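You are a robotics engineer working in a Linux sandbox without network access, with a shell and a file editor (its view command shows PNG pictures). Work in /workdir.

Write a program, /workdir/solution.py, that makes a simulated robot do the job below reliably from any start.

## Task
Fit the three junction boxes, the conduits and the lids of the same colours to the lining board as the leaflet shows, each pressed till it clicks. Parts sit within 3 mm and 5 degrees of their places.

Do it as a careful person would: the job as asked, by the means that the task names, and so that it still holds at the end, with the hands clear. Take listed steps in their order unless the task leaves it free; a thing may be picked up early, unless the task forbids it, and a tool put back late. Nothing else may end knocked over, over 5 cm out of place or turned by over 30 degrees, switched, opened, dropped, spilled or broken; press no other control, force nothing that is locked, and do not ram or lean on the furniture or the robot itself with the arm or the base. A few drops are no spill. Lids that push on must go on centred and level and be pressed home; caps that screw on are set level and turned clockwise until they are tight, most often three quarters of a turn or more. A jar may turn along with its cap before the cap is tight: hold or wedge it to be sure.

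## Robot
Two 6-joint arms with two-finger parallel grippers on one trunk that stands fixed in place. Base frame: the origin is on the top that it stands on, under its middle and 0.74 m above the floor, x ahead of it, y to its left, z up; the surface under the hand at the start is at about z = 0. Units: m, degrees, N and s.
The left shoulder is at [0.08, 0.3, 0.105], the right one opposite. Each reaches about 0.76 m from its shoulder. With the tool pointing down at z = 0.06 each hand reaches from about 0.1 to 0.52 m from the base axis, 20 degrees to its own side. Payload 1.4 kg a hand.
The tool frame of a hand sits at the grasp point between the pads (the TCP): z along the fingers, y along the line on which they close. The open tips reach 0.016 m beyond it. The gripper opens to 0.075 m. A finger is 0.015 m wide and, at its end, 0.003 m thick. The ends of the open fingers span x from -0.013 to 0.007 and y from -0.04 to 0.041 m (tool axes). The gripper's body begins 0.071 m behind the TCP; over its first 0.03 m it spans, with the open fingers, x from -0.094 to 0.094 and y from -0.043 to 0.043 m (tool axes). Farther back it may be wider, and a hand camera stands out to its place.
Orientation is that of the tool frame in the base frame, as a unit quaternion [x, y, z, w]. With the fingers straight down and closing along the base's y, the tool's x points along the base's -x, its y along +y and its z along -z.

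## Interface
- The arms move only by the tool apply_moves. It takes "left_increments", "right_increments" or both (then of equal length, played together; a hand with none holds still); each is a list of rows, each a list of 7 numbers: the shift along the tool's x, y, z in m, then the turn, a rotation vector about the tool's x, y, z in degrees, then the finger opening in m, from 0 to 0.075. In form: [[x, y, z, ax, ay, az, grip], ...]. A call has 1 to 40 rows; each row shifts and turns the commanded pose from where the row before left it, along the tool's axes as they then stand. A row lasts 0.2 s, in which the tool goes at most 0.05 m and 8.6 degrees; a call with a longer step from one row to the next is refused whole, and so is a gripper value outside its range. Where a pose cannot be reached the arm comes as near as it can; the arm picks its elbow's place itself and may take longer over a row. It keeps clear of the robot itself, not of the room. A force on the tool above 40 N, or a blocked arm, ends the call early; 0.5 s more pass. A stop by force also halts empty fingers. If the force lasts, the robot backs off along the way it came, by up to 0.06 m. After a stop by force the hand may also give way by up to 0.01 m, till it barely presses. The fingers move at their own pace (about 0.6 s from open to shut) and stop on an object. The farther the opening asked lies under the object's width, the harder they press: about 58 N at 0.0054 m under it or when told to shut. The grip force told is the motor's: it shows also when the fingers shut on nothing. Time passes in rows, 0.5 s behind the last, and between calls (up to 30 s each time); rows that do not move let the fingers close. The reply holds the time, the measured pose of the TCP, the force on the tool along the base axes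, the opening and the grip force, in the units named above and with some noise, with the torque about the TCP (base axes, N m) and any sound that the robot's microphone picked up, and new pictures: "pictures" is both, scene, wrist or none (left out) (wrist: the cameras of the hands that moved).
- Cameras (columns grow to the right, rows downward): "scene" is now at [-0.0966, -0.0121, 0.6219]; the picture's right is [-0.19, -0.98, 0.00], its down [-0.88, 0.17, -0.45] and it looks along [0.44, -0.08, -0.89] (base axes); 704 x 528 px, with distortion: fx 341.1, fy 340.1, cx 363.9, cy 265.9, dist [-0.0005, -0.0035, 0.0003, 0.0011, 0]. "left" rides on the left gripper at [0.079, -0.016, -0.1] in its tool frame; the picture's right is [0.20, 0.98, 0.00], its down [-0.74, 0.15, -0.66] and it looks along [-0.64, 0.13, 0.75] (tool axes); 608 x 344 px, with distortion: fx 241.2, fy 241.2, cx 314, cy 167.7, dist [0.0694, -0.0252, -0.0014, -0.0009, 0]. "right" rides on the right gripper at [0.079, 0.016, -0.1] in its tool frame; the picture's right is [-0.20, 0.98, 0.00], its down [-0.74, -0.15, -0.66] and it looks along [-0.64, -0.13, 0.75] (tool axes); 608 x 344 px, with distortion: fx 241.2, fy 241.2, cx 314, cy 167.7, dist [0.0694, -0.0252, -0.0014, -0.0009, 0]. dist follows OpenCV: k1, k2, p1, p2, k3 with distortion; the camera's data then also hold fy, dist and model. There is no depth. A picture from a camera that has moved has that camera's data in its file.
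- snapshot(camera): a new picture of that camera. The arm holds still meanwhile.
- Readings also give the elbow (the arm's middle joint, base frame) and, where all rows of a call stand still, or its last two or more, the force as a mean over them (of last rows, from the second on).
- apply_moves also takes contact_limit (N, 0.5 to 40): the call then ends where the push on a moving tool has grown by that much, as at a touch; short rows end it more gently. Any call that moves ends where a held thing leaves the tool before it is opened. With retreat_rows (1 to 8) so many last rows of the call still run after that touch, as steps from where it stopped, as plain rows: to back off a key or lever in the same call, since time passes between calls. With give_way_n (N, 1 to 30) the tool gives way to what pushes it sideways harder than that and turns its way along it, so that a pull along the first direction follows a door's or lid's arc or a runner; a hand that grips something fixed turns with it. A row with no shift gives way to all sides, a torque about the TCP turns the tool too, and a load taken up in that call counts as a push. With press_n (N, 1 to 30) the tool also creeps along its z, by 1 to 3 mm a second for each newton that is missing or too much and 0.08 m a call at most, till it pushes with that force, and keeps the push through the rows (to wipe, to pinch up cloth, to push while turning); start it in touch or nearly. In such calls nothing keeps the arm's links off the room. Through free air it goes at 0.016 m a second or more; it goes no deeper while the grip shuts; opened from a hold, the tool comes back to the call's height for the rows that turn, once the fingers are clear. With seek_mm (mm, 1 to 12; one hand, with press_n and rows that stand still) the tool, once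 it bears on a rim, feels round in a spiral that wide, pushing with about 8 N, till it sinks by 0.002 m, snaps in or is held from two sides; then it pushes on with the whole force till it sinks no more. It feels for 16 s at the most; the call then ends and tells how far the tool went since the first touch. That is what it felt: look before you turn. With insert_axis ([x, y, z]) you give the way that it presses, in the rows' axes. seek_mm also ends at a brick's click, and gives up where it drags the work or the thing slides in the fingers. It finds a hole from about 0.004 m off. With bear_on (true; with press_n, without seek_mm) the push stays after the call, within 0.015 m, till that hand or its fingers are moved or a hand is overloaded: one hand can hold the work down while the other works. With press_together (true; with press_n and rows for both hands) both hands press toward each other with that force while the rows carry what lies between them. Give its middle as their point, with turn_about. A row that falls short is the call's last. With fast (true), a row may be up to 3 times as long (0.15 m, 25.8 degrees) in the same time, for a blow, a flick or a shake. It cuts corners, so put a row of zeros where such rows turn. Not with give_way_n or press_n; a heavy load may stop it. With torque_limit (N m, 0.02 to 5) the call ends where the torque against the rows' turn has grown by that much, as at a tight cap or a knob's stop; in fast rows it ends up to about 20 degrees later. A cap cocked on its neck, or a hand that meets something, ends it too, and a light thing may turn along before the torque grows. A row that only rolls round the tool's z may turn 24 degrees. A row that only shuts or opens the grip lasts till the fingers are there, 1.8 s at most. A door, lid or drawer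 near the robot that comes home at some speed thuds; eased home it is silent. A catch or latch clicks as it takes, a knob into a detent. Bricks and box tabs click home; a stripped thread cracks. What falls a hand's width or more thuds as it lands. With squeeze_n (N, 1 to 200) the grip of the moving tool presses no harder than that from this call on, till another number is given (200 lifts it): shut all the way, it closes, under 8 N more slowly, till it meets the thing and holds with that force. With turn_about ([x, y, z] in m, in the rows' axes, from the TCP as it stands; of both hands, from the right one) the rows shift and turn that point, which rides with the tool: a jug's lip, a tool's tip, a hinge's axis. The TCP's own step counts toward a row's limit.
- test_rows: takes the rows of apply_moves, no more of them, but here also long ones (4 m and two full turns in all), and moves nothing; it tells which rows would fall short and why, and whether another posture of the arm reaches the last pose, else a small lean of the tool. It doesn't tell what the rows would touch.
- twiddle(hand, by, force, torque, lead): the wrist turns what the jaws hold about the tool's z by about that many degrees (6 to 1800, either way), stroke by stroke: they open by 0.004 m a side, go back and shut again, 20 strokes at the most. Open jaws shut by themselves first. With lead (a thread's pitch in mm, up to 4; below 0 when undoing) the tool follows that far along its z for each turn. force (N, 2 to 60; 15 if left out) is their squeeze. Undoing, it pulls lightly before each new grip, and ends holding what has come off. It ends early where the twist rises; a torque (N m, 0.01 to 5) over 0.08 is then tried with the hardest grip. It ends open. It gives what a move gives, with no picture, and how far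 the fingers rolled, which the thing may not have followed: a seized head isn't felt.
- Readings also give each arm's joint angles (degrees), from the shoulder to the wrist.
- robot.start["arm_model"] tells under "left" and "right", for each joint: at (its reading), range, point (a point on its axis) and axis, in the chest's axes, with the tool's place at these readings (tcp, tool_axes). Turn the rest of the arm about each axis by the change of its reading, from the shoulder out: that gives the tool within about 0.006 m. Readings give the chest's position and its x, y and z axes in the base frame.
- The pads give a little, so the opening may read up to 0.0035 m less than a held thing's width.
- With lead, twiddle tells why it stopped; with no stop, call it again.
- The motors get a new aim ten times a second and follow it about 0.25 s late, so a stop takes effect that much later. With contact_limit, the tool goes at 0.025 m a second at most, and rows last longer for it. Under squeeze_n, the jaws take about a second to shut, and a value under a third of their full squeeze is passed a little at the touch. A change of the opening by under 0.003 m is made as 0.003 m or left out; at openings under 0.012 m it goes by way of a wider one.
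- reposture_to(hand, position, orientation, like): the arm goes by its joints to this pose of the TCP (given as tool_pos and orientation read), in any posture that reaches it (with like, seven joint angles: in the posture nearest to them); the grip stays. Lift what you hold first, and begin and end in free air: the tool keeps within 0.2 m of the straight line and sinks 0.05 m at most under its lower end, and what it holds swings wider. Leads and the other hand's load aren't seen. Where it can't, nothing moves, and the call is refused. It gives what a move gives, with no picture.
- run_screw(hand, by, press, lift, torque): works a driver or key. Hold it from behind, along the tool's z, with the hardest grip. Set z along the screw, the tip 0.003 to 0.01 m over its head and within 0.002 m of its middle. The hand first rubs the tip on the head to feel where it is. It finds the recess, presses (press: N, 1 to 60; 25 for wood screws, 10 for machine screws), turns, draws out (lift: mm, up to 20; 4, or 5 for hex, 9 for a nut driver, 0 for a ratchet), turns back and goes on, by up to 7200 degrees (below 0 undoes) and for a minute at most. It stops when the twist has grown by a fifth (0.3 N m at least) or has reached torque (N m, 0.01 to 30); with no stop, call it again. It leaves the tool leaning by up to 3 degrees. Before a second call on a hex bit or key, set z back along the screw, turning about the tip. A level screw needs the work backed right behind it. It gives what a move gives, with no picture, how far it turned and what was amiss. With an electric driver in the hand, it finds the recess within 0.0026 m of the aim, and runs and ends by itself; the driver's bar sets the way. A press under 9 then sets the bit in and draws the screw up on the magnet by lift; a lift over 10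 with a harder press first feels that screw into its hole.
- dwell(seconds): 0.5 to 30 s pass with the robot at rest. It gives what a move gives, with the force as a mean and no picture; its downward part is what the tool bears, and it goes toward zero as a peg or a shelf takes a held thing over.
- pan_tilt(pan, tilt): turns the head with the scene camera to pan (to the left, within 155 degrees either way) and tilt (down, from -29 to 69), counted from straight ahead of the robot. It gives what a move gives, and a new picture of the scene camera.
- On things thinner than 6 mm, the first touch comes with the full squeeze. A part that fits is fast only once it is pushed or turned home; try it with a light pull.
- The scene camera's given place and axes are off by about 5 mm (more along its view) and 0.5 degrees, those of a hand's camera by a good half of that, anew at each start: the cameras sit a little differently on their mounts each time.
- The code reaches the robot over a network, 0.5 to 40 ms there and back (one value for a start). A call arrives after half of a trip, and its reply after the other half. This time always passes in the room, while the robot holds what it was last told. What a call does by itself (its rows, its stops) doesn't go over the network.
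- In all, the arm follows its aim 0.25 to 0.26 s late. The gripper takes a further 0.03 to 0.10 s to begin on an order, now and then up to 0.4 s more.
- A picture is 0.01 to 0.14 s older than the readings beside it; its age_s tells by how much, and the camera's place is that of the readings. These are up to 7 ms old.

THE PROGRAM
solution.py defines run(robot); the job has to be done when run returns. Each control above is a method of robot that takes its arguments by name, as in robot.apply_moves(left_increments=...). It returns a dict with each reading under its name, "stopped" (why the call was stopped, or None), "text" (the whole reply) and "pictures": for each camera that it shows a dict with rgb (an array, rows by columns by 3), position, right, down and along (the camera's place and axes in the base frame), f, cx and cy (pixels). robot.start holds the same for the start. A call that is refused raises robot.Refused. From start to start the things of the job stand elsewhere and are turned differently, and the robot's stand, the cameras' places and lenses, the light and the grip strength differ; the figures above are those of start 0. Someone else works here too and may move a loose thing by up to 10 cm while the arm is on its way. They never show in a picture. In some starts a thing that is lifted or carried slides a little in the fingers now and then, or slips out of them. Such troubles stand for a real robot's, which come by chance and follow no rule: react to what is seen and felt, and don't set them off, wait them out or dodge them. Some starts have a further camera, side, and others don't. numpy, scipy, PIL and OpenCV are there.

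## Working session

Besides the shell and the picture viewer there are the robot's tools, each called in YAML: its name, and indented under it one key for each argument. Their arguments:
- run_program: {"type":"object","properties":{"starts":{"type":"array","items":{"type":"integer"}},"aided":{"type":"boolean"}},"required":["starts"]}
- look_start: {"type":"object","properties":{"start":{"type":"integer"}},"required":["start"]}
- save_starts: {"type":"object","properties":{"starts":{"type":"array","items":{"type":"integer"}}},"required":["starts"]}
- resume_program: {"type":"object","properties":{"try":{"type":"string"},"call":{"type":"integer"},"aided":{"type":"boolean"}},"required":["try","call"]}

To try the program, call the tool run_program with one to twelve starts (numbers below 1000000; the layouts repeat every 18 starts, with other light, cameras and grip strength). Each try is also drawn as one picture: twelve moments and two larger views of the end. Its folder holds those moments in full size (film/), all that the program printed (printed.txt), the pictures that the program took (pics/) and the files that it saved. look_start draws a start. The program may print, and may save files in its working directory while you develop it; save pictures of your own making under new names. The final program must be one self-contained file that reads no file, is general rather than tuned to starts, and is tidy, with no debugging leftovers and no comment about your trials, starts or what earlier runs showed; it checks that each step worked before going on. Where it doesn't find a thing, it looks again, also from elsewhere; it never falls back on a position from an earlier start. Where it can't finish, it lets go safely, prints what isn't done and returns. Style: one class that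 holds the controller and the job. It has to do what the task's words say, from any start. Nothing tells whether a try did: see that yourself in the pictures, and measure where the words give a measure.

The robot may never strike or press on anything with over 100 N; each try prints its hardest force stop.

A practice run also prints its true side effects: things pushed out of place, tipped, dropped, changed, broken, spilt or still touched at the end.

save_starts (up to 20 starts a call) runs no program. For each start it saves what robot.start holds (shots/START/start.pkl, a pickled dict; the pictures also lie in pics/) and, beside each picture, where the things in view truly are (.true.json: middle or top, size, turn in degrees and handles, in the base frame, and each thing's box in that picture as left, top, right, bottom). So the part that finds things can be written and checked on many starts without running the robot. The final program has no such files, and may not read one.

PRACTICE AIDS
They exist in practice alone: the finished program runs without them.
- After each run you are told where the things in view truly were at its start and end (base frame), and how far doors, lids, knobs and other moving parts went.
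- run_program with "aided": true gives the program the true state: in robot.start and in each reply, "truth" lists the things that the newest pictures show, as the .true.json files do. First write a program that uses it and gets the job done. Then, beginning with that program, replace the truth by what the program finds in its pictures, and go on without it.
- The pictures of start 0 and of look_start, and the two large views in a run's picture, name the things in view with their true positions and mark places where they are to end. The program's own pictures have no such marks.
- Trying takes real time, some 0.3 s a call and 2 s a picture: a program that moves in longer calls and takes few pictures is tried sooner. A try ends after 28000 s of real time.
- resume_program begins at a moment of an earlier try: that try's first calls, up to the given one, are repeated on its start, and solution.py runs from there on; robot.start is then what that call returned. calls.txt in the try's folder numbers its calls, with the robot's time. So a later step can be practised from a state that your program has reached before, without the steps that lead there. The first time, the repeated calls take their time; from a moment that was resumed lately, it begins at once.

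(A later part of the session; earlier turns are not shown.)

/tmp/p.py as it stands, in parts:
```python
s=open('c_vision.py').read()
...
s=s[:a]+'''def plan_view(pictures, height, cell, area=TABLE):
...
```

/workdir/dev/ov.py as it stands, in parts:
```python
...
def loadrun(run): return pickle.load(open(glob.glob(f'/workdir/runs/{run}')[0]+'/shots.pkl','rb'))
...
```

```bash
cd /workdir/runs && ls; grep -v "settle\|sight board" 022_start27/log.txt | sed 's/  */ /g' | cut -c1-170 | sed -n '28,200p' | grep -v "sight .* lid\|sight rack"
```

```text
002_start16
003_start16
004_start16
005_start16
006_start16
006_start3
007_start16
008_start16
009_start16
010_start18
010_start19
010_start20
010_start21
010_start22
010_start23
010_start24
010_start25
010_start26
011_start27
011_start28
011_start29
011_start30
011_start31
011_start32
011_start33
011_start34
011_start35
012_start19
012_start31
013_start31
014_start19
014_start21
014_start23
014_start27
014_start31
014_start34
015_start27
016_start27
017_start27
018_start27
019_start27
020_start27
021_start20
021_start22
021_start26
022_start18
022_start21
022_start22
022_start24
022_start27
022_start31
 #53 bear 25 True CLICK [-0.8 -7.9 -6. -2.5 -0.2 -0.2] F [0.1, 0.3, 23.0]
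 #54 bear 1 True CLICK [-1.5 -0.1 1.1 -0.4 0.3 -0.1] F [-0.1, -0.1, 0.3]
 #55 fingers 0.066 0.0663 0.0
 #56 glide True err [0.6 2.4 2.4] 0.63 F [-1.7, -3.6, -2.7]
 pic12 #57 sight orange box True fit 0.90 0.78 0.72 0.83 327 moved [-0.1 0.1 1. 0.3 -0.1 -0.4] cam [ 0. -0. 0. 0. -0. -0.]
 CHECK orange box t 128.1 real 231
 plan blue box right stage [ 100. -100. 12. 0. 0. 90.] cost 4.4 q [ -4. 48. 67. 67. 23. -95.] -> [104. -5. 139. 55. -23. 78.] 1.4s
 vantage [ 0. -1. -13. 14. -0. -0.]
 pic13 #59 sight blue box True fit 0.68 0.55 0.81 0.95 337 moved [ -0.4 -0.4 0. 0. -0. -88.2] cam [-0.6 0.5 2.9 -0.1 0.2 0.1]
 plan blue box right final cost 4.9 q [-1. 48. 61. 68. 38. 81.] -> [ 59. -6. 130. 37. -33. -50.] 0.1s
 pic14 #61 sight blue box True fit 0.83 0.54 0.46 0.72 276 moved [ 1.6 -0.1 0. 0. -0. -0.1] cam [ 0. 0.6 -1. 0.4 -0.1 -0.4]
 #65 glide True err [ 2.5 0.5 12.8] 1.60 F [1.5, -0.7, 2.1]
SETBACK #65 blue box the fingers met something
 #66 fingers 0.0851 0.0751 0.0
 #67 glide True err [-0.7 -0.1 -5.3] 0.53 F [8.1, -0.5, 0.8]
 pic17 #78 sight blue box True fit 0.70 0.75 0.54 0.52 314 moved [-0. -0.4 0. -0. -0. 88.7] cam [ 0. -0.3 0.1 -0. 0. 0. ]
 pic16 #78 sight green box True fit 0.67 0.59 0.67 0.74 456 moved [ 0.3 -0.6 -0. 0. -0. -92.3] cam [-0.1 -0.3 0.1 -0. 0. 0. ]
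 plan blue box right stage [ 100. -100. 12. 0. 0. 90.] cost 4.9 q [ -4. 49. 65. 68. 23. -95.] -> [103. -6. 139. 55. -23. 79.] 1.5s
 vantage [-3. -2. -8. 10. 10. 2.]
 pic18 #81 sight blue box True fit 0.68 0.48 0.70 0.90 343 moved [ -0.5 -0.3 0. 0. -0. -88.5] cam [-0.3 0. 0.9 -0.1 0.1 0. ]
 plan blue box right final cost 5.1 q [-1. 49. 60. 68. 39. 81.] -> [ 58. -6. 130. 37. -33. -49.] 0.1s
 pic19 #83 sight blue box True fit 0.86 0.59 0.49 0.77 279 moved [ 1.2 -0.1 -0. 0. -0. 0.1] cam [ 0.1 0.3 -0.4 0.2 -0.1 -0.2]
 #87 glide True err [2.3 0.3 9.5] 1.44 F [2.3, -0.7, 1.1]
SETBACK #87 blue box the fingers met something
 #88 fingers 0.0851 0.0751 0.0
 #89 glide True err [ 0.3 0. -2.6] 0.36 F [-2.4, 0.7, -2.0]
 pic22 #100 sight blue box True fit 0.70 0.75 0.60 0.60 397 moved [-0.4 -0.1 -0. 0. -0. 88. ] cam [ 0. -0.2 0.1 -0. -0. 0. ]
 pic21 #100 sight green box True fit 0.69 0.64 0.73 0.79 455 moved [ 0.4 -0.9 0. 0. -0. -92.8] cam [-0.1 -0.2 0.1 -0. 0. 0. ]
 plan blue box right stage [ 100. -100. 12. 0. 0. 90.] cost 4.8 q [ -4. 49. 65. 68. 23. -96.] -> [103. -6. 139. 55. -23. 79.] 1.5s
 vantage [-3. -2. -8. 9. 10. 2.]
 pic23 #103 sight blue box True fit 0.72 0.54 0.72 0.90 343 moved [ -0.7 0.2 0. 0. -0. -87.8] cam [-0.4 0. 0.6 -0.1 0.1 0. ]
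 plan blue box right final cost 5.3 q [-1. 49. 60. 69. 39. 81.] -> [ 58. -6. 130. 37. -33. -49.] 0.1s
 pic24 #105 sight blue box True fit 0.87 0.58 0.47 0.79 286 moved [ 1.1 -0.3 -0. 0. -0. -0.1] cam [ 0.1 0.4 -0.3 0.1 -0. -0.2]
 #109 glide True err [0.3 0. 7.9] 1.00 F [3.1, -0.3, 1.0]
 #110 fingers 0 0.0554 52.0
 #111 glide True err [-2. -0.2 -6.7] 1.02 F [-3.5, 0.5, -1.7]
 pic25 load True fit 0.66 239 in tool [ 0.5 -0.1 -0.3 -0. 0.4 0.1]
 pic26 load True fit 0.73 237 in tool [ 0.6 -0.1 -0.3 -0.1 0.6 0.1]
 pic27 load True fit 0.74 236 in tool [ 0.6 -0.1 -0.3 -0.1 0.6 0.1]
 #122 glide True err [-0.4 0. -1.1] 0.23 F [2.1, 1.7, 1.3]
 #123 bear 3 True [-1.2 -1.7 6.2 -0.7 0.2 -0.4] F [1.9, 3.4, -0.2]
 #124 bear 8 True [-2. -1.3 1.6 -0.6 0.2 0. ] F [0.1, -0.4, 8.6]
 #125 apply_moves {} {'heard': 'snap'}
 #125 bear 12 True CLICK [-1.2 -2.4 0.5 -0.8 0. 0.1] F [1.1, 0.9, 12.3]
 #126 bear 1 True CLICK [-0.3 -0.8 0.9 -0.2 -0.2 -0.1] F [-0.9, 2.0, 0.5]
 #127 fingers 0.0714 0.0711 0.0
 #128 glide True err [-0.2 0.4 1.5] 0.38 F [0.3, -0.6, -2.2]
 pic28 #129 sight blue box True fit 0.89 0.58 0.43 0.79 270 moved [ 0.5 -0.2 0.6 -0. -0.2 0.1] cam [-0. -0. -0. -0. 0. 0.]
 CHECK blue box t 318.9 real 544
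 plan green box left final cost 1.7 q [-77. 45. 65. 37. -4. -4.] -> [-54. 42. 63. 54. 24. 49.] 0.1s
 pic29 fingers fit 0.75 123 [ 2.9 -0.5 -2.7 -0.1 0. 0.1]
 vantage [ 3. -1. -18. 19. -2. 37.]
 pic32 #140 sight green box True fit 0.90 0.77 0.60 0.74 439 moved [ 1.3 -0.6 -0. 0. -0. -0. ] cam [-0.3 1.1 -0.6 0.2 0.1 0.1]
 plan green box left final cost 1.6 q [-78. 44. 66. 36. -5. -1.] -> [-54. 39. 67. 51. 23. 52.] 0.1s
 pic33 #142 sight green box True fit 0.83 0.77 0.58 0.67 391 moved [ 0.6 0.1 -0. -0. -0. -0.2] cam [0.1 1.4 0. 0.2 0.1 0.1]
 #146 glide True err [-1.5 -0.5 0.4] 0.48 F [0.0, -4.6, 2.4]
 #147 fingers 0 0.0551 52.0
 #148 glide True err [ 0.7 2.5 -7.7] 0.96 F [-0.8, 3.6, -3.3]
 pic34 load True fit 0.68 340 in tool [ 0.1 -0. -0.6 -0.1 0.4 0. ]
 pic35 load True fit 0.63 0.62 0.59 0.63 0.62 0.64 0.35 0.37 0.48 306 in tool [ 0.4 0.1 -1. -0. 1.1 0. ]
 pic36 load True fit 0.64 0.66 0.64 0.64 0.67 0.64 0.33 0.39 0.39 319 in tool [ 0. 0.1 -0.7 -0. 1.1 0. ]
 #158 glide True err [-1.4 -0.9 -0.9] 0.21 F [5.2, -8.0, 1.5]
 #159 bear 3 True [-2.3 -0.9 6. 0.2 0.5 -0.2] F [0.5, -0.3, -0.1]
 #160 bear 8 True [-2.2 -0.4 -1.6 -0.1 0.6 -0.1] F [-0.1, -0.1, 7.2]
 #161 bear 12 True [-3.4 -0.8 -2.6 -0.1 0.8 -0.3] F [0.1, 0.1, 11.3]
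 #162 bear 16 True [-4.1 0.4 -3.9 0.2 1. -0.3] F [-1.5, 2.4, 11.4]
 #163 bear 20 True [-4.8 0.6 -4.9 0.5 1.3 -0.2] F [0.0, 0.2, 17.7]
 #164 apply_moves {} {'heard': 'snap'}
 #164 bear 25 True CLICK [-7.1 0.8 -8.8 0.8 1.8 -0.4] F [2.9, -2.9, 22.8]
 #165 bear 1 True CLICK [-1.4 -0.8 -0.4 -0. 0.2 0.1] F [2.0, -2.6, -0.6]
 #166 fingers 0.064 0.0643 0.1
 #167 glide True err [-0.1 -0.9 5.6] 0.86 F [-6.1, 8.9, -3.8]
 pic37 #168 sight green box True fit 0.77 0.69 0.56 0.64 350 moved [ 0.3 -0.1 0.4 -0. -0.1 0.2] cam [ 0. 0. 0. 0. -0. 0.]
 CHECK green box t 407.4 real 711
 plan short conduit left final cost 0.2 q [ 9. -14. 141. 45. -4. -21.] -> [-51. 36. 69. 61. -2. 54.] 2.0s
 vantage [ -2. 3. -14. 20. 4. 2.]
 pic38 #170 sight short conduit True fit 0.77 0.75 0.90 0.71 0.75 0.72 0.68 0.73 0.72 0.63 0.80 117 moved [ 4.6 1. 0.1 -0. -0.1 1. ] cam [ 0.1 -0.5 0.8 -0. 0. 0. ]
 plan short conduit left final cost 0.1 q [ 9. -15. 141. 46. -4. -21.] -> [-51. 36. 69. 61. -2. 54.] 2.0s
 pic39 #172 sight short conduit True fit 0.88 117 moved [-0. 0.1 0.2 -0. 0. -0. ] cam [-0.1 -1.2 0.2 -0. 0. 0. ]
 #176 glide True err [-1. 0.3 -0.4] 0.72 F [-2.3, -0.9, 0.6]
 #177 fingers 0 0.0187 51.8
 #178 glide True err [ 0.7 -0.6 1. ] 0.11 F [-0.4, 0.5, -2.2]
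 pic40 load True fit 0.74 73 in tool [-1.2 -0. -0.2 -0. -0.1 -0. ]
 pic41 load True fit 0.86 76 in tool [ 0.2 0.1 0.1 -0. 0. -0. ]
 pic42 load True fit 0.81 75 in tool [ 0.6 0.1 0. -0. -0.1 -0. ]
 pic43 load True fit 0.84 74 in tool [ 0.3 0.1 0.1 -0. 0. -0. ]
 #191 glide True err [ 0.6 -1.3 3.4] 0.23 F [6.1, -6.0, 3.6]
 #192 bear 3 True [-0.1 1.7 11.2 0.4 0.5 -0.2] F [-2.2, 1.5, -0.6]
 #193 apply_moves {} {'heard': 'snap'}
 #193 bear 8 True CLICK [-1.3 0.8 -0.4 0.7 0.6 0.2] F [1.4, -2.4, 8.2]
 #194 bear 1 True CLICK [-1.1 0.6 0.8 0.4 0.6 0.3] F [-0.2, -0.1, -0.2]
 #195 fingers 0.0347 0.0347 0.0
 #196 glide True err [ 0.4 -1.4 4.1] 0.65 F [-1.5, 0.7, -2.0]
 pic44 #197 sight short conduit True fit 0.85 99 moved [-0.1 0. 0.6 -0. -0.1 0.3] cam [ 0. -0. 0. -0. -0. 0.]
 CHECK short conduit t 472.0 real 818
 plan medium conduit left final cost 0.2 q [ -1. 20. 105. 38. -1. 3.] -> [-56. -0. 116. 44. -3. -33.] 2.7s
 vantage [-0. -4. -6. 30. -1. 0.]
 pic45 #199 sight medium conduit True fit 0.80 0.78 0.81 0.77 0.83 0.75 0.84 0.73 0.84 0.68 0.86 174 moved [21.5 1. 0.1 -0. 0. -2.9] cam [-0.3 -0.4 0.4 0.1 0. -0. ]
 plan medium conduit left final cost 0.7 q [ -1. 18. 109. 28. -2. 0.] -> [-53. -6. 123. 37. -9. -35.] 2.6s
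 pic46 #201 sight medium conduit True fit 0.92 139 moved [ 0. -0.1 0.1 0. -0.2 -0.2] cam [ 0. -0.7 0.3 0.1 0. -0. ]
 #205 glide True err [0.6 1. 1.5] 0.31 F [0.4, 0.6, 1.3]
 #206 fingers 0 0.0184 51.8
 #207 glide True err [ 0.2 -0.1 -2.1] 0.28 F [-0.6, 0.4, -3.0]
 pic47 load True fit 0.67 52 in tool [ 0.2 0.2 0.4 0. -0. 0.1]
 pic48 load True fit 0.91 58 in tool [ 0.4 0.2 0.8 0. -0.6 0.1]
 #213 glide True err [ 1.5 -2.8 2. ] 0.79 F [-0.1, 1.5, 2.4]
 #214 bear 3 True [ 2.5 1.9 11.9 0.4 -0.6 0.3] F [-0.8, 3.0, -0.1]
 #215 bear 8 True [ 3. 1.7 7.1 0.3 -0.5 0.5] F [-0.5, 1.6, 13.4]
 #216 glide True err [ 1. 0.6 -0.2] 0.33 F [-0.7, 0.1, -2.9]
 pic49 load True fit 0.53 0.92 0.40 0.88 0.81 0.62 0.55 0.54 0.32 85 in tool [ 1. 0.4 3.1 0.1 -7.1 0.3]
 pic50 load True fit 0.91 90 in tool [-0.1 0.4 -0.4 -0. -0.1 0.1]
 #220 glide True err [ 0.4 -1.6 1.7] 0.55 F [-0.1, 0.4, 2.6]
 #221 bear 3 True [ 2.3 1.9 13.6 -0.2 -0.2 0.4] F [-1.2, 2.2, -0.2]
 #222 bear 8 True [ 2.2 1.4 5.6 -0. -0.3 0.4] F [0.7, 0.0, 11.3]
 #223 glide True err [ 0.5 -1.1 0.5] 0.28 F [1.9, -2.3, -0.9]
 pic51 load True fit 0.48 0.91 0.57 0.84 0.84 0.80 0.57 0.49 0.29 85 in tool [ 0.1 0.4 0.6 -0. -6.6 0.2]
 pic52 load True fit 0.95 88 in tool [-0.1 0.4 -0.6 -0. -0.2 0.1]
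 #228 glide True err [-0.2 -1.2 2.4] 0.25 F [-0.3, -0.1, 2.4]
 #229 bear 3 True [-1.1 2.4 16.6 -0. 1. 0.3] F [0.2, 0.4, -0.2]
 #230 bear 8 True [-3.1 0.8 6.1 -0. 0.7 0.5] F [0.9, -1.2, 10.5]
 #231 glide True err [0.1 1.1 0.2] 0.18 F [0.1, -0.4, -2.7]
SETBACK #231 medium conduit it does not click home
```

```bash
cd /workdir/dev && export OMP_NUM_THREADS=1 && python3 ov.py 022_start27 '[45,46,48,49]' 2 1.5 && cp ../view/a.png ../view/b.png && python3 ov.py 022_start24 '[27,68,69]' 2 1.3
```

```text
(no output)
```

View /workdir/view/b.png

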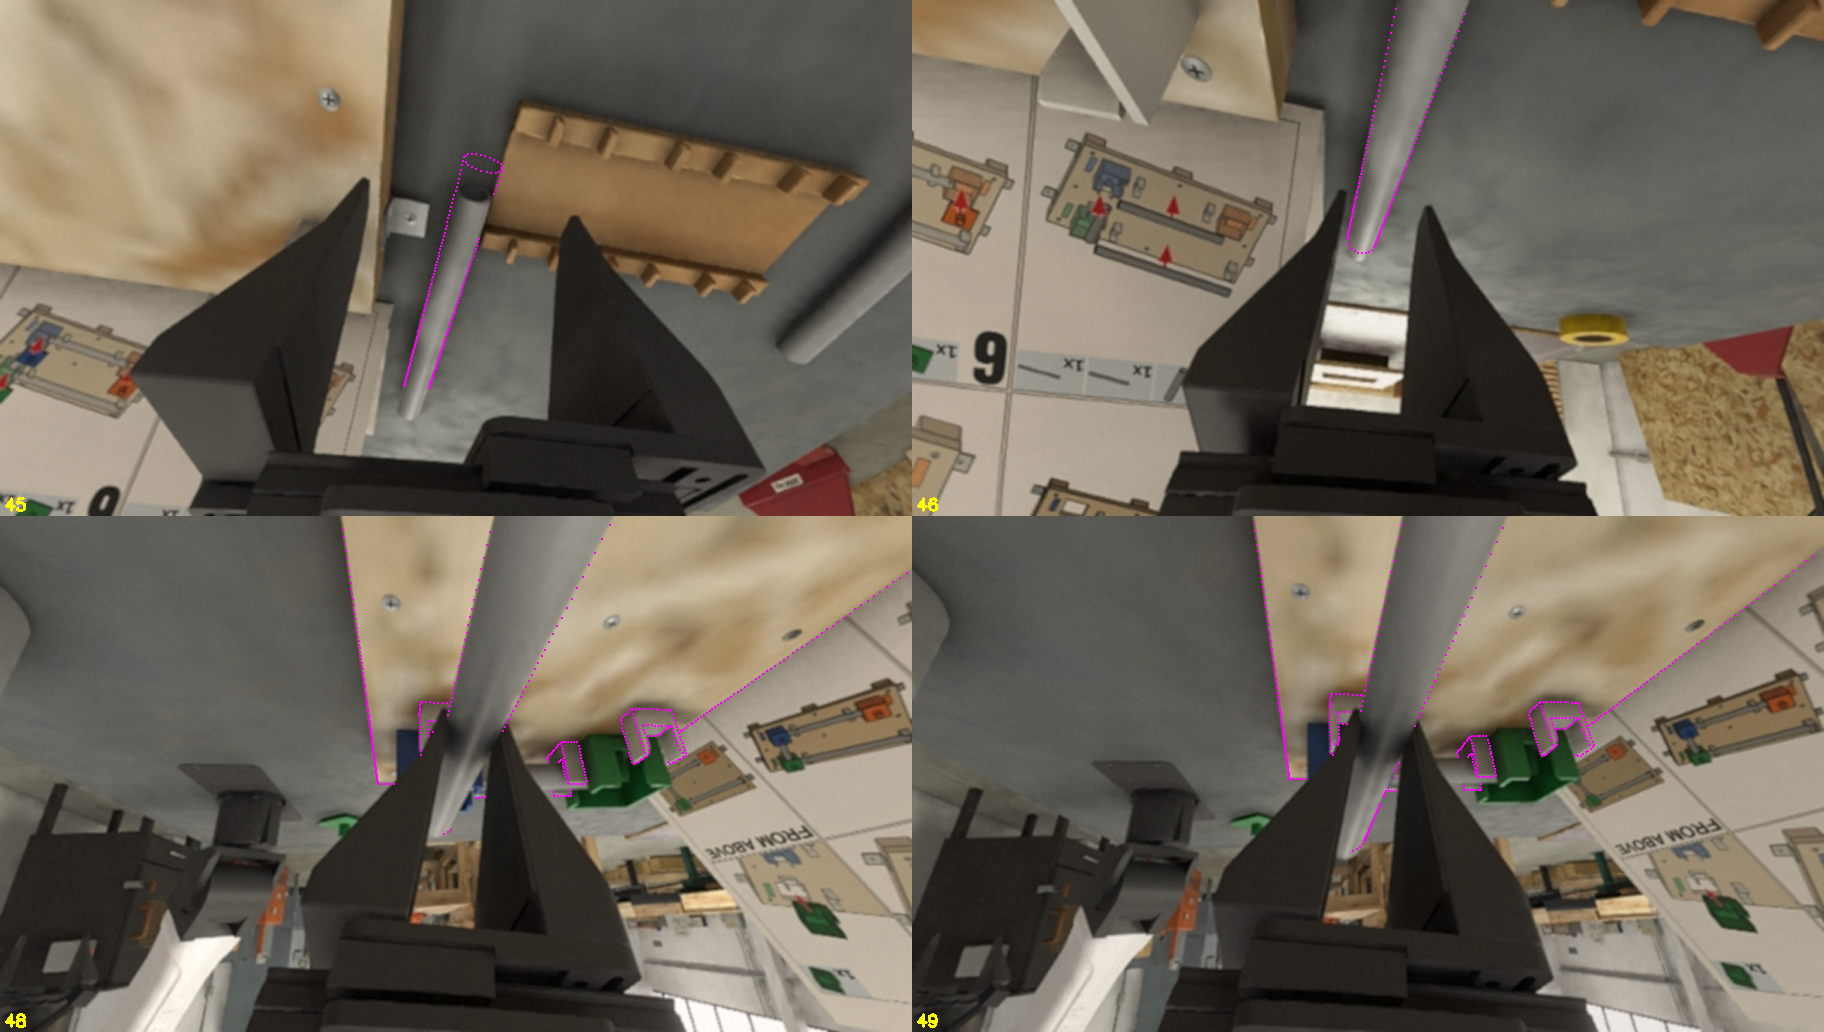

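View /workdir/view/a.png

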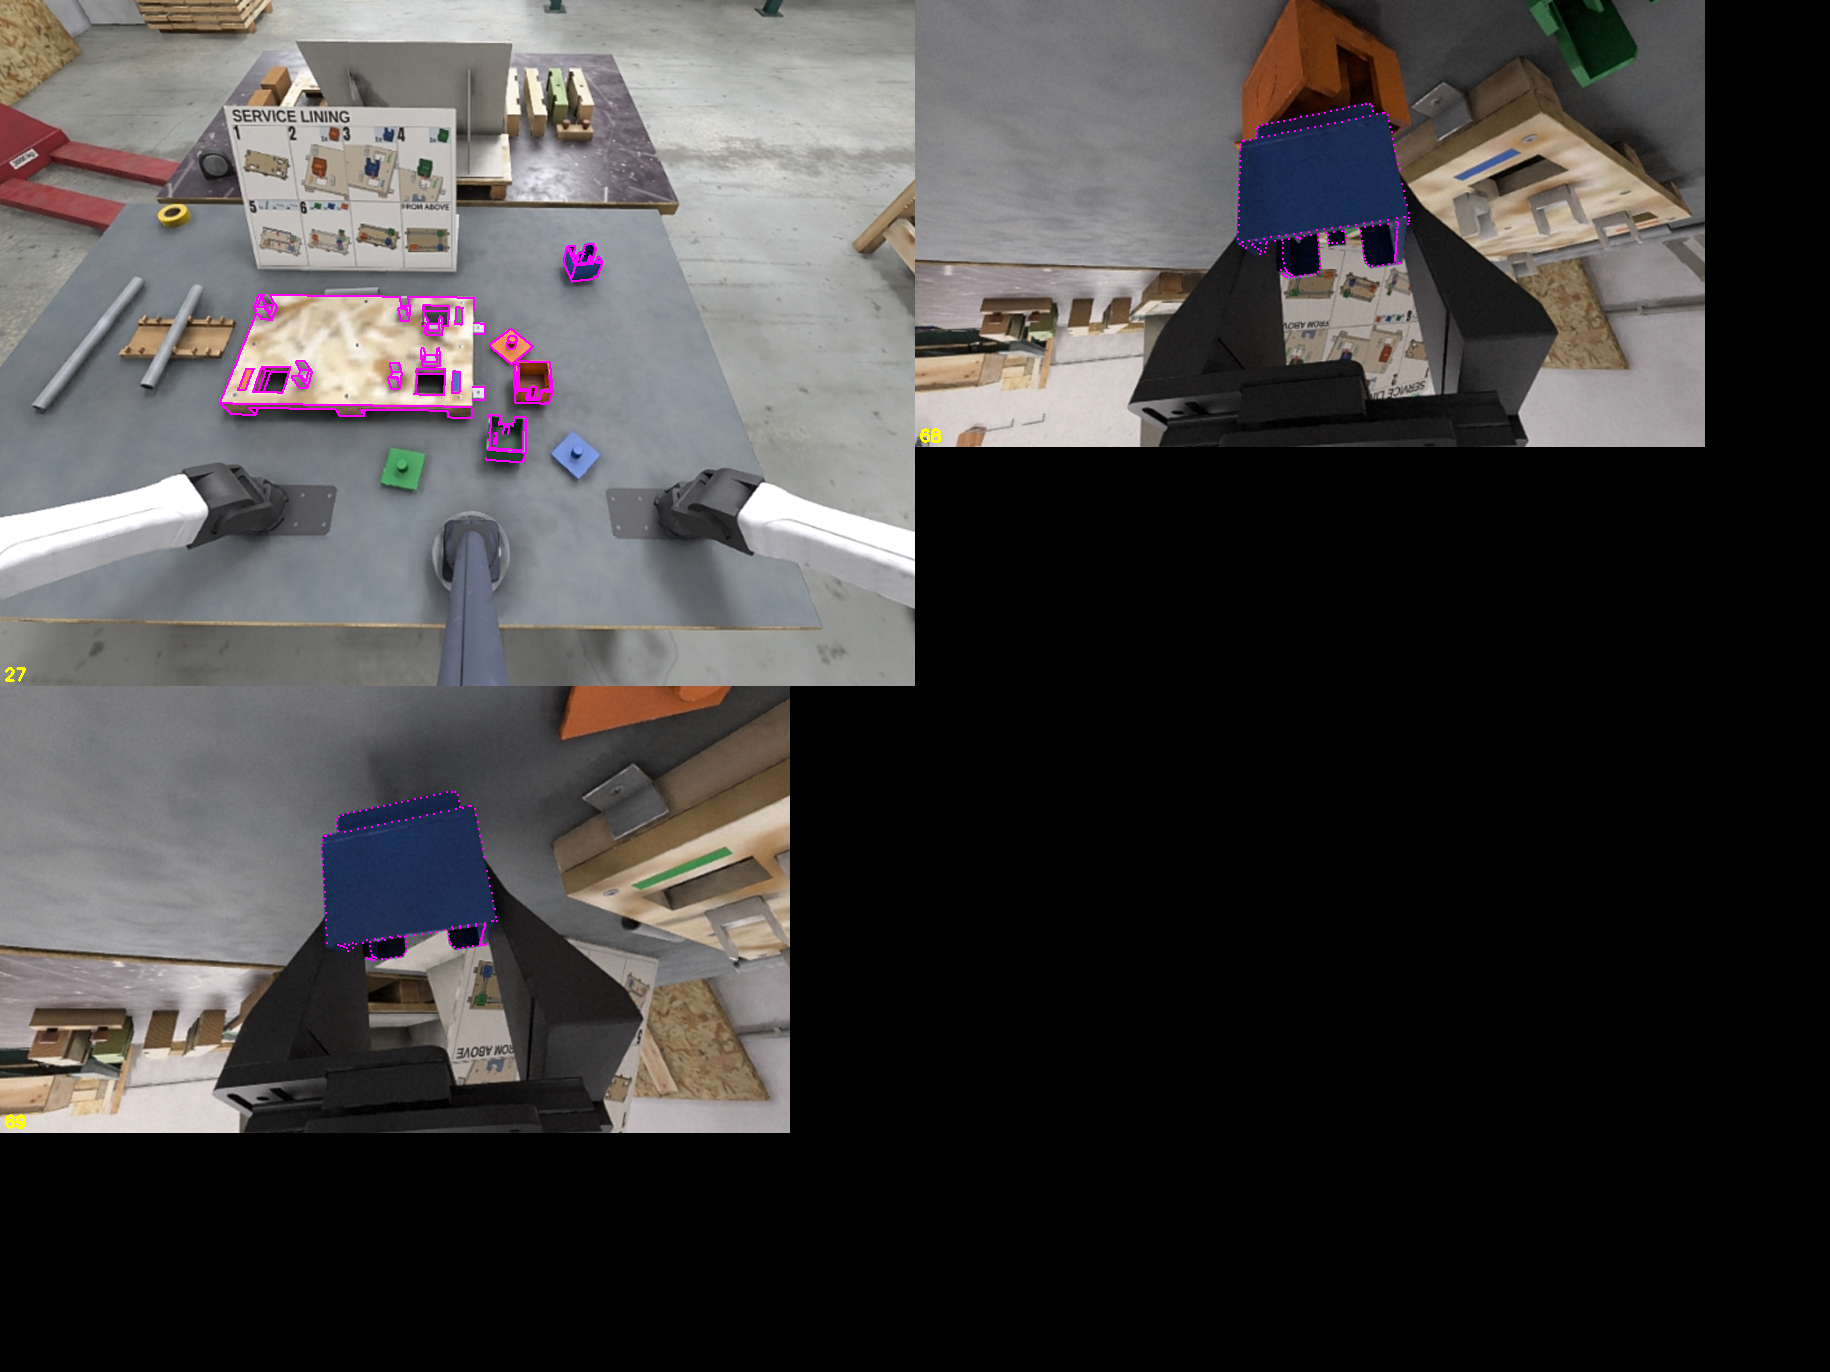

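```bash
cd /workdir/runs && grep -v "settle\|sight board" 022_start31/log.txt | sed 's/  */ /g' | cut -c1-190 | awk '/CHECK orange box/{p=1} /CHECK blue box/{p=0} p' | grep -v "sight .* lid\|sight rack" | cut -c1-150
```

```text
 CHECK orange box t 103.1 real 179
 plan blue box right final cost 2.0 q [-10. 44. 66. 58. -30. -67.] -> [ 58. -5. 125. 41. -26. -54.] 0.1s
 pic11 fingers fit 0.76 117 [ 2.2 -1.5 -5.3 0.2 -0. 0. ]
 vantage [ -4. -4. -16. 22. 10. -38.]
 pic14 #58 sight blue box True fit 0.90 0.78 0.65 0.76 490 moved [ 4.5 -4. -0. 0. -0. 2.7] cam [ 1.5 0.4 -6.1 0.3 -0.1 0. ]
 plan blue box right final cost 1.3 q [-16. 47. 59. 63. -17. -61.] -> [ 52. 1. 117. 48. -14. -51.] 0.1s
 pic15 #60 sight blue box True fit 0.86 0.64 0.49 0.69 374 moved [ 0.7 -0.8 -0. -0. -0. 0.1] cam [ 0.1 0.6 -0.5 0.2 0.1 0.1]
 #64 glide True err [ 0.8 0.2 -2.6] 0.43 F [5.6, -1.7, 0.5]
 #65 fingers 0 0.0553 49.6
 #66 glide True err [0.6 0.6 1.5] 0.36 F [-8.2, 2.5, -2.9]
 pic16 load True fit 0.56 0.39 0.56 0.41 0.41 0.54 0.25 0.33 0.33 305 in tool [ 0.2 -0.1 -1.1 -0. 0.9 0. ]
 pic17 load True fit 0.56 0.57 0.48 0.61 0.61 0.51 0.23 0.52 0.35 327 in tool [ 1.2 0. -2.1 0. -0.4 0. ]
 pic18 load True fit 0.34 0.63 0.32 0.51 0.37 0.38 0.36 0.56 0.22 323 in tool [ 1.1 -0.1 -3. -0.1 -7.6 0.4]
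 pic19 load True fit 0.53 0.61 0.39 0.61 0.60 0.49 0.32 0.46 0.37 344 in tool [ 0.2 -0.1 -0.3 -0. -0. 0.1]
 #81 glide True err [-1.1 -0.5 0.8] 0.04 F [0.6, 1.5, 1.6]
 #82 bear 3 True [-1.9 -0.9 7.2 -0.5 0.3 -0.5] F [-0.6, 0.4, -1.0]
 #83 bear 8 True [-2.1 -0.8 2.1 -0.3 0.2 -0.3] F [0.0, 0.9, 8.0]
 #84 bear 12 True [-2.2 -0.9 1.7 -0.3 0.2 -0.3] F [0.7, 1.2, 11.0]
 #85 bear 16 True [-2.2 -1. 1.2 -0.3 0.2 -0.3] F [-0.5, 0.6, 14.3]
 #86 bear 20 True [-2.6 -1. 0.8 -0.3 0.2 -0.1] F [0.2, 1.6, 19.9]
 #87 bear 25 True [-3.8 -1.8 0.1 -0.6 0.5 -0.1] F [0.2, 1.3, 23.3]
 #88 bear 30 True [-4.8 -2.9 -2.9 -0.9 0.9 -0.1] F [-0.1, 1.8, 27.4]
 #89 bear -4 True [-0.3 0.1 8.6 0.1 -0.1 0.1] F [1.3, 1.2, 0.0]
 #90 glide True err [-0.6 -1.2 1.3] 0.18 F [-0.8, 0.6, -1.9]
 pic20 load True fit 0.52 0.59 0.42 0.57 0.57 0.45 0.35 0.47 0.39 344 in tool [ 0.1 -0.1 -0.1 -0. 0. 0.1]
 pic21 load True fit 0.55 0.60 0.40 0.58 0.57 0.47 0.31 0.45 0.34 340 in tool [ 0.2 -0.1 -0.3 0. -0. 0.1]
 #95 glide True err [-0.3 0.3 -0.2] 0.22 F [-0.4, 0.8, 1.7]
 #96 bear 3 True [-1.4 -1. 3.4 -0.7 0.3 0.1] F [1.1, 1.3, 0.0]
 #97 bear 8 True [-1.6 -0.9 2.1 -0.2 0.2 0.1] F [1.2, 2.2, 9.7]
 #98 bear 12 True [-1.8 -1.1 1.9 -0.1 0.1 0.3] F [1.2, 2.1, 13.1]
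 #99 bear 16 True [-2.1 -1.2 1.3 -0.2 0.2 0.3] F [0.4, 0.1, 16.5]
 #100 bear 20 True [-2.4 -1.2 0.9 -0.2 0.2 0.3] F [0.7, 2.0, 20.5]
 #101 bear 25 True [-4.3 -2.3 -0.8 -0.7 0.8 0.3] F [-0.4, 1.4, 23.9]
 #102 bear 30 True [-4.9 -3. -3.4 -0.9 1. 0.3] F [0.8, 1.4, 29.0]
 #103 bear -4 True [-1.2 0.5 5.9 0. 0.2 0.2] F [0.5, 1.3, -0.3]
 #104 glide True err [-0.8 -0.4 -0.9] 0.13 F [-1.0, -0.7, -2.0]
 pic22 load True fit 0.52 0.56 0.41 0.57 0.56 0.46 0.31 0.46 0.42 345 in tool [ 0.1 -0.1 -0.1 -0. 0.1 0.1]
 pic23 load True fit 0.55 0.59 0.41 0.58 0.58 0.46 0.31 0.44 0.40 340 in tool [ 0.2 -0.1 -0.2 -0. 0. 0.1]
 #108 glide True err [-0. 0.5 0.6] 0.36 F [-0.3, 0.0, 1.7]
 #109 bear 3 True [-1.5 -0.9 5.3 -0. -0. 0.1] F [-0.9, -1.5, -1.1]
 #110 bear 8 True [-1.6 -0.4 2.1 -0.1 -0. 0.2] F [0.5, 1.9, 9.6]
 #111 bear 12 True [-1.8 -0.5 1.6 -0.1 0.1 0.2] F [-0.9, 0.1, 10.6]
 #112 bear 16 True [-2.1 -0.7 1.2 -0.2 0.2 0.2] F [-0.1, 2.1, 16.3]
 #113 bear 20 True [-2.4 -0.6 0.9 -0. 0.3 0.2] F [0.5, 2.4, 21.2]
 #114 bear 25 True [-3.7 -2. -1.2 -0.6 0.7 0.2] F [0.6, 4.3, 25.3]
 #115 bear 30 True [-4.5 -2.2 -2. -0.7 0.9 0.2] F [1.7, 4.1, 29.4]
 #116 bear -4 True [-0.9 0.3 5.4 0.2 0.2 0.2] F [-0.6, 1.5, -2.1]
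 #117 glide True err [-0.5 -0.4 -0.6] 0.20 F [-0.2, -0.1, -2.5]
SETBACK #117 blue box it does not click home
 pic24 load True fit 0.44 0.62 0.34 0.60 0.62 0.30 0.64 0.82 0.30 358 in tool [ 2.2 0.1 2.4 -0. -7.2 0.2]
 #123 glide True err [-0.6 -0.7 3.8] 0.31 F [1.5, 0.9, 6.0]
 #124 fingers 0.074 0.0744 0.2
 #125 glide True err [-1.6 -0.8 0.3] 0.35 F [0.2, -0.8, -2.6]
 pic26 #136 sight blue box True fit 0.87 0.78 0.67 0.74 461 moved [ 0. -1.8 0. 0. 0. -4.2] cam [-0. -0.5 0.2 -0.1 0. 0. ]
 pic26 #136 sight green box True fit 0.81 0.77 0.69 0.75 494 moved [ 0.3 -0.6 -0. 0. -0. -3.2] cam [ 0. -0. -0. -0. -0. -0.]
 plan blue box right final cost 0.1 q [ 21. 9. 115. 45. 1. 24.] -> [ 48. 6. 112. 53. -8. -48.] 0.1s
 vantage [ 2. 5. -21. 25. -4. -2.]
 pic28 #139 sight blue box True fit 0.91 0.73 0.56 0.75 431 moved [-4.7 2.4 0. 0. 0. -1.4] cam [-0.2 -0.5 0.9 -0.2 0. 0. ]
 plan blue box right final cost 0.1 q [ 21. 8. 116. 46. 0. 22.] -> [ 49. 6. 112. 54. -8. -49.] 0.1s
 pic29 #141 sight blue box True fit 0.92 0.72 0.59 0.78 407 moved [ 1.2 0.1 -0. -0. -0. -0.2] cam [-0.1 0.2 -0.1 0.1 0.1 0.1]
 #144 glide True err [-0.1 0.6 0.6] 0.15 F [-1.4, -1.2, 1.2]
 #145 fingers 0 0.0551 49.6
 #146 glide True err [ 0.1 -1.1 0. ] 0.10 F [-2.4, -0.5, -3.2]
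 pic30 load True fit 0.60 0.50 0.59 0.52 0.52 0.59 0.37 0.36 0.39 353 in tool [ 0.1 -0.1 2.1 -0. 1.4 0.1]
 pic31 load True fit 0.60 0.54 0.57 0.54 0.54 0.58 0.32 0.37 0.36 354 in tool [ 0.2 -0.1 2.3 -0. 1. 0.1]
 #154 apply_moves {} STOP stopped in row 6 (right hand): the force on the tool passed its limit at 40 N (the readings are from after the stop); the co
SETBACK #154 blue box the arm was stopped
 pic32 load True fit 0.33 0.52 0.25 0.27 0.26 0.31 0.23 0.62 0.16 381 in tool [ 1.3 -0. 1.1 -0.1 -15.4 0.8]
 #160 glide True err [1.4 0.5 4.7] 0.73 F [-0.2, -0.2, 4.0]
 #161 fingers 0.074 0.0741 0.0
 #162 glide True err [ 0.9 -0.3 2.1] 0.12 F [1.6, 0.7, -0.6]
 pic34 #173 sight blue box True fit 0.87 0.80 0.68 0.76 454 moved [-0.5 -1.1 0. 0. 0. -3.6] cam [ 0. -0.4 0.1 -0. 0. 0. ]
 pic34 #173 sight green box True fit 0.83 0.77 0.69 0.75 494 moved [ 0.3 -0.5 0. 0. -0. -3.3] cam [-0. -0. -0. -0. -0. -0.]
 plan blue box right final cost 0.1 q [ 22. 10. 115. 46. 1. 24.] -> [ 49. 6. 112. 53. -8. -49.] 0.1s
 vantage [ 2. 5. -21. 25. -4. -2.]
 pic36 #176 sight blue box True fit 0.93 0.73 0.57 0.76 432 moved [-3.6 2.4 0. 0. 0. -1.2] cam [-0.1 -0.5 0.9 -0.2 -0. -0. ]
 plan blue box right final cost 0.1 q [ 22. 9. 115. 46. 0. 23.] -> [ 49. 6. 112. 54. -8. -49.] 0.1s
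 pic37 #178 sight blue box True fit 0.92 0.70 0.57 0.77 405 moved [ 0.5 -0.1 0. -0. -0. -0.3] cam [ 0. -0.2 0.2 0.1 0. 0. ]
 #182 glide True err [-2.6 -0.2 -1.2] 0.21 F [0.1, 0.4, 1.3]
 #183 fingers 0 0.0553 49.4
 #184 glide True err [-0.3 -1.1 -2.9] 0.22 F [0.3, 0.3, -2.4]
 pic38 load True fit 0.59 0.51 0.61 0.51 0.50 0.62 0.36 0.33 0.41 346 in tool [-0.6 -0. 2.4 -0. 1.6 0. ]
 pic39 load True fit 0.58 0.54 0.65 0.51 0.49 0.65 0.34 0.34 0.45 348 in tool [-0.5 -0.1 2.3 -0. 1.7 0. ]
 #191 glide True err [-0.1 0.1 0.8] 0.31 F [-0.2, -0.6, 1.2]
 #192 bear 3 True [-0.9 -1.3 5.9 -0.7 0.2 -0.3] F [-1.1, 0.5, -0.3]
 #193 bear 8 True [-1.1 -0.5 0.3 -0.8 0.3 0. ] F [-0.1, 1.0, 8.0]
 #194 bear 12 True [-1.2 -1. -0.5 -0.8 0.4 0.1] F [-0.4, -0.2, 10.4]
 #195 bear 16 True [-1.6 -1. -1. -0.5 0.3 0.1] F [-1.6, 1.2, 14.2]
 #196 apply_moves {} {'heard': 'snap'}
 #196 bear 20 True CLICK [-1.7 -0.9 -2.3 -0.5 0.5 0. ] F [-0.5, -0.4, 16.7]
 #197 bear 1 True CLICK [-1.1 0.2 -0.2 -0.4 0.2 0.1] F [0.3, -0.9, -1.9]
 #198 fingers 0.0657 0.0653 0.1
 #199 glide True err [0.7 0.8 2.1] 0.11 F [-1.1, -2.1, -2.4]
 pic40 #200 sight blue box True fit 0.88 0.67 0.54 0.73 401 moved [ 0.2 -0.4 0.4 -0.5 0.1 0.1] cam [-0. -0. 0. -0. 0. 0.]
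```

```bash
cd /workdir/runs && grep -v "settle" 022_start18/log.txt | sed 's/  */ /g' | cut -c1-150 | awk '/CHECK blue lid/{p=1} p' | head -20; cd ../dev; python3 - <<'E'
from ov import *
S=loadrun('022_start18');print([(i,s['camera'],s['call']) for i,s in enumerate(S)][-45:])
E
```

```text
 CHECK blue lid t 863.3 real 1410
 pic82 #384 sight board True fit 0.81 315 moved [-0. -0. -0. 0. -0. 0.] cam [-0.2 -0.6 -0.1 0.1 0.1 0.2]
 pic83 #384 sight board False fit 0.40 314 moved [-0. 0. 0. 0. 0. 0.] cam [ 0. 0. 0. -0. 0. 0.]
 pic84 #384 sight board True fit 0.50 316 moved [ 0. -0. 0. -0. 0. -0.] cam [-0.2 -0.3 -0.5 -0. 0. -0.1]
 pic82 #384 sight rack True fit 0.72 782 moved [-2.3 2.9 0. 0. -0. -2.2] cam [-0. 0. -0.3 -0.1 -0.1 -0.2]
SETBACK #418 green lid it is not to be seen
 #419 fingers 0.0474 0.0475 0.0
 #420 glide True err [-0.2 -0.4 -1.8] 0.47 F [-1.2, 2.3, -4.4]
 pic97 #431 sight board True fit 0.82 312 moved [-0. -0. -0. -0. -0. 0.] cam [-0.1 -0.4 0.1 0.1 0.1 0.2]
 pic98 #431 sight board False fit 0.33 306 moved [0. 0. 0. 0. 0. 0.] cam [ 0. 0. 0. -0. 0. -0.]
 pic99 #431 sight board True fit 0.43 311 moved [ 0. -0. 0. -0. 0. -0.] cam [-0.1 -0.4 -0.4 -0. 0. 0. ]
 pic97 #431 sight rack True fit 0.73 782 moved [-1.9 3.2 0. 0. -0. -2.4] cam [-0. -0.1 -0.2 -0.1 -0.1 -0.1]
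SETBACK #465 green lid it is not to be seen
 #466 fingers 0.0575 0.0574 0.1
 #467 glide True err [ 0.2 -1. -1.6] 0.51 F [-2.8, 2.0, -3.1]
 pic112 #478 sight board True fit 0.82 312 moved [-0. -0. -0. -0. -0. 0.] cam [ 0. -0.3 0.1 0.1 0.1 0.1]
 pic113 #478 sight board False fit 0.36 305 moved [ 0. -0. 0. -0. 0. 0.] cam [-0. -0. 0. 0. 0. -0.]
 pic114 #478 sight board True fit 0.49 310 moved [ 0. -0. 0. -0. 0. -0.] cam [-0.1 -0.3 -0.2 -0. 0. -0. ]
 pic112 #478 sight rack True fit 0.71 783 moved [-2.2 3.6 0. 0. -0. -2.4] cam [-0.1 -0.1 -0.1 -0.1 -0.1 -0.2]
SETBACK #512 green lid it is not to be seen
[(112, 'scene', 472), (113, 'scene', 475), (114, 'scene', 478), (115, 'right', 481), (116, 'right', 483), (117, 'left', 488), (118, 'left', 490), (119, 'right', 495), (120, 'right', 497), (121, 'right', 499), (122, 'right', 501), (123, 'left', 506), (124, 'left', 508), (125, 'left', 510), (126, 'left', 512), (127, 'scene', 519), (128, 'scene', 522), (129, 'scene', 525), (130, 'right', 528), (131, 'right', 530), (132, 'left', 535), (133, 'left', 537), (134, 'right', 542), (135, 'right', 544), (136, 'right', 546), (137, 'right', 548), (138, 'left', 553), (139, 'left', 555), (140, 'left', 557), (141, 'left', 559), (142, 'scene', 566), (143, 'scene', 569), (144, 'scene', 572), (145, 'right', 575), (146, 'right', 577), (147, 'left', 582), (148, 'left', 584), (149, 'right', 589), (150, 'right', 591), (151, 'right', 593), (152, 'right', 595), (153, 'left', 600), (154, 'left', 602), (155, 'left', 604), (156, 'left', 606)]
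```

```bash
cd /workdir/dev && export OMP_NUM_THREADS=1 && python3 ov.py 022_start31 '[16,17,19,24,30,31,32,39]' 3 1 && cp ../view/a.png ../view/b.png && python3 ov.py 022_start18 '[85,86,83]' 3 0.9; grep -n "settle" ../runs/022_start31/log.txt | sed -n '8,24p'; sed -n '150,156p' ../runs/022_start31/calls.txt | cut -c1-400
```

```text
95:  settle 1 err [-0.2 -0.2 -0.9] 0.11
110:  settle 3 err [1.1 0.8 0.9] 0.22
127:  settle 2 err [ 0.  -0.5  0.9] 0.14
133:  settle 3 err [ 1.6  1.3 10.3] 1.47
139:  settle 3 err [-0.7 -0.5 -0.1] 0.16
156:  settle 3 err [ 1.5 -0.1  1.7] 0.24
162:  settle 3 err [ 0.2 -0.6  0.2] 0.28
183:  settle 1 err [-0.1 -0.2  0.3] 0.23
189:  settle 1 err [-0.2  0.6  0.6] 0.38
192:  settle 1 err [-0.4  0.3 -0.1] 0.29
195:  settle 3 err [-0.4 -0.3  0.5] 0.27
217:  settle 3 err [ 0.5 -0.2  0.7] 0.16
223:  settle 1 err [-0.3  1.   0.2] 0.26
241:  settle 3 err [-1.3 -0.9  0.1] 0.18
247:  settle 1 err [-0.1  0.6 -0.6] 0.37
265:  settle 2 err [ 0.  -0.2  0.4] 0.18
271:  settle 2 err [-0.5 -0.4 -0.3] 0.20
150 335.6 s apply_moves
151 338.6 s apply_moves
152 338.6 s snapshot
153 342.8 s apply_moves
154 344.4 s apply_moves
155 350.8 s apply_moves
156 350.8 s snapshot
```

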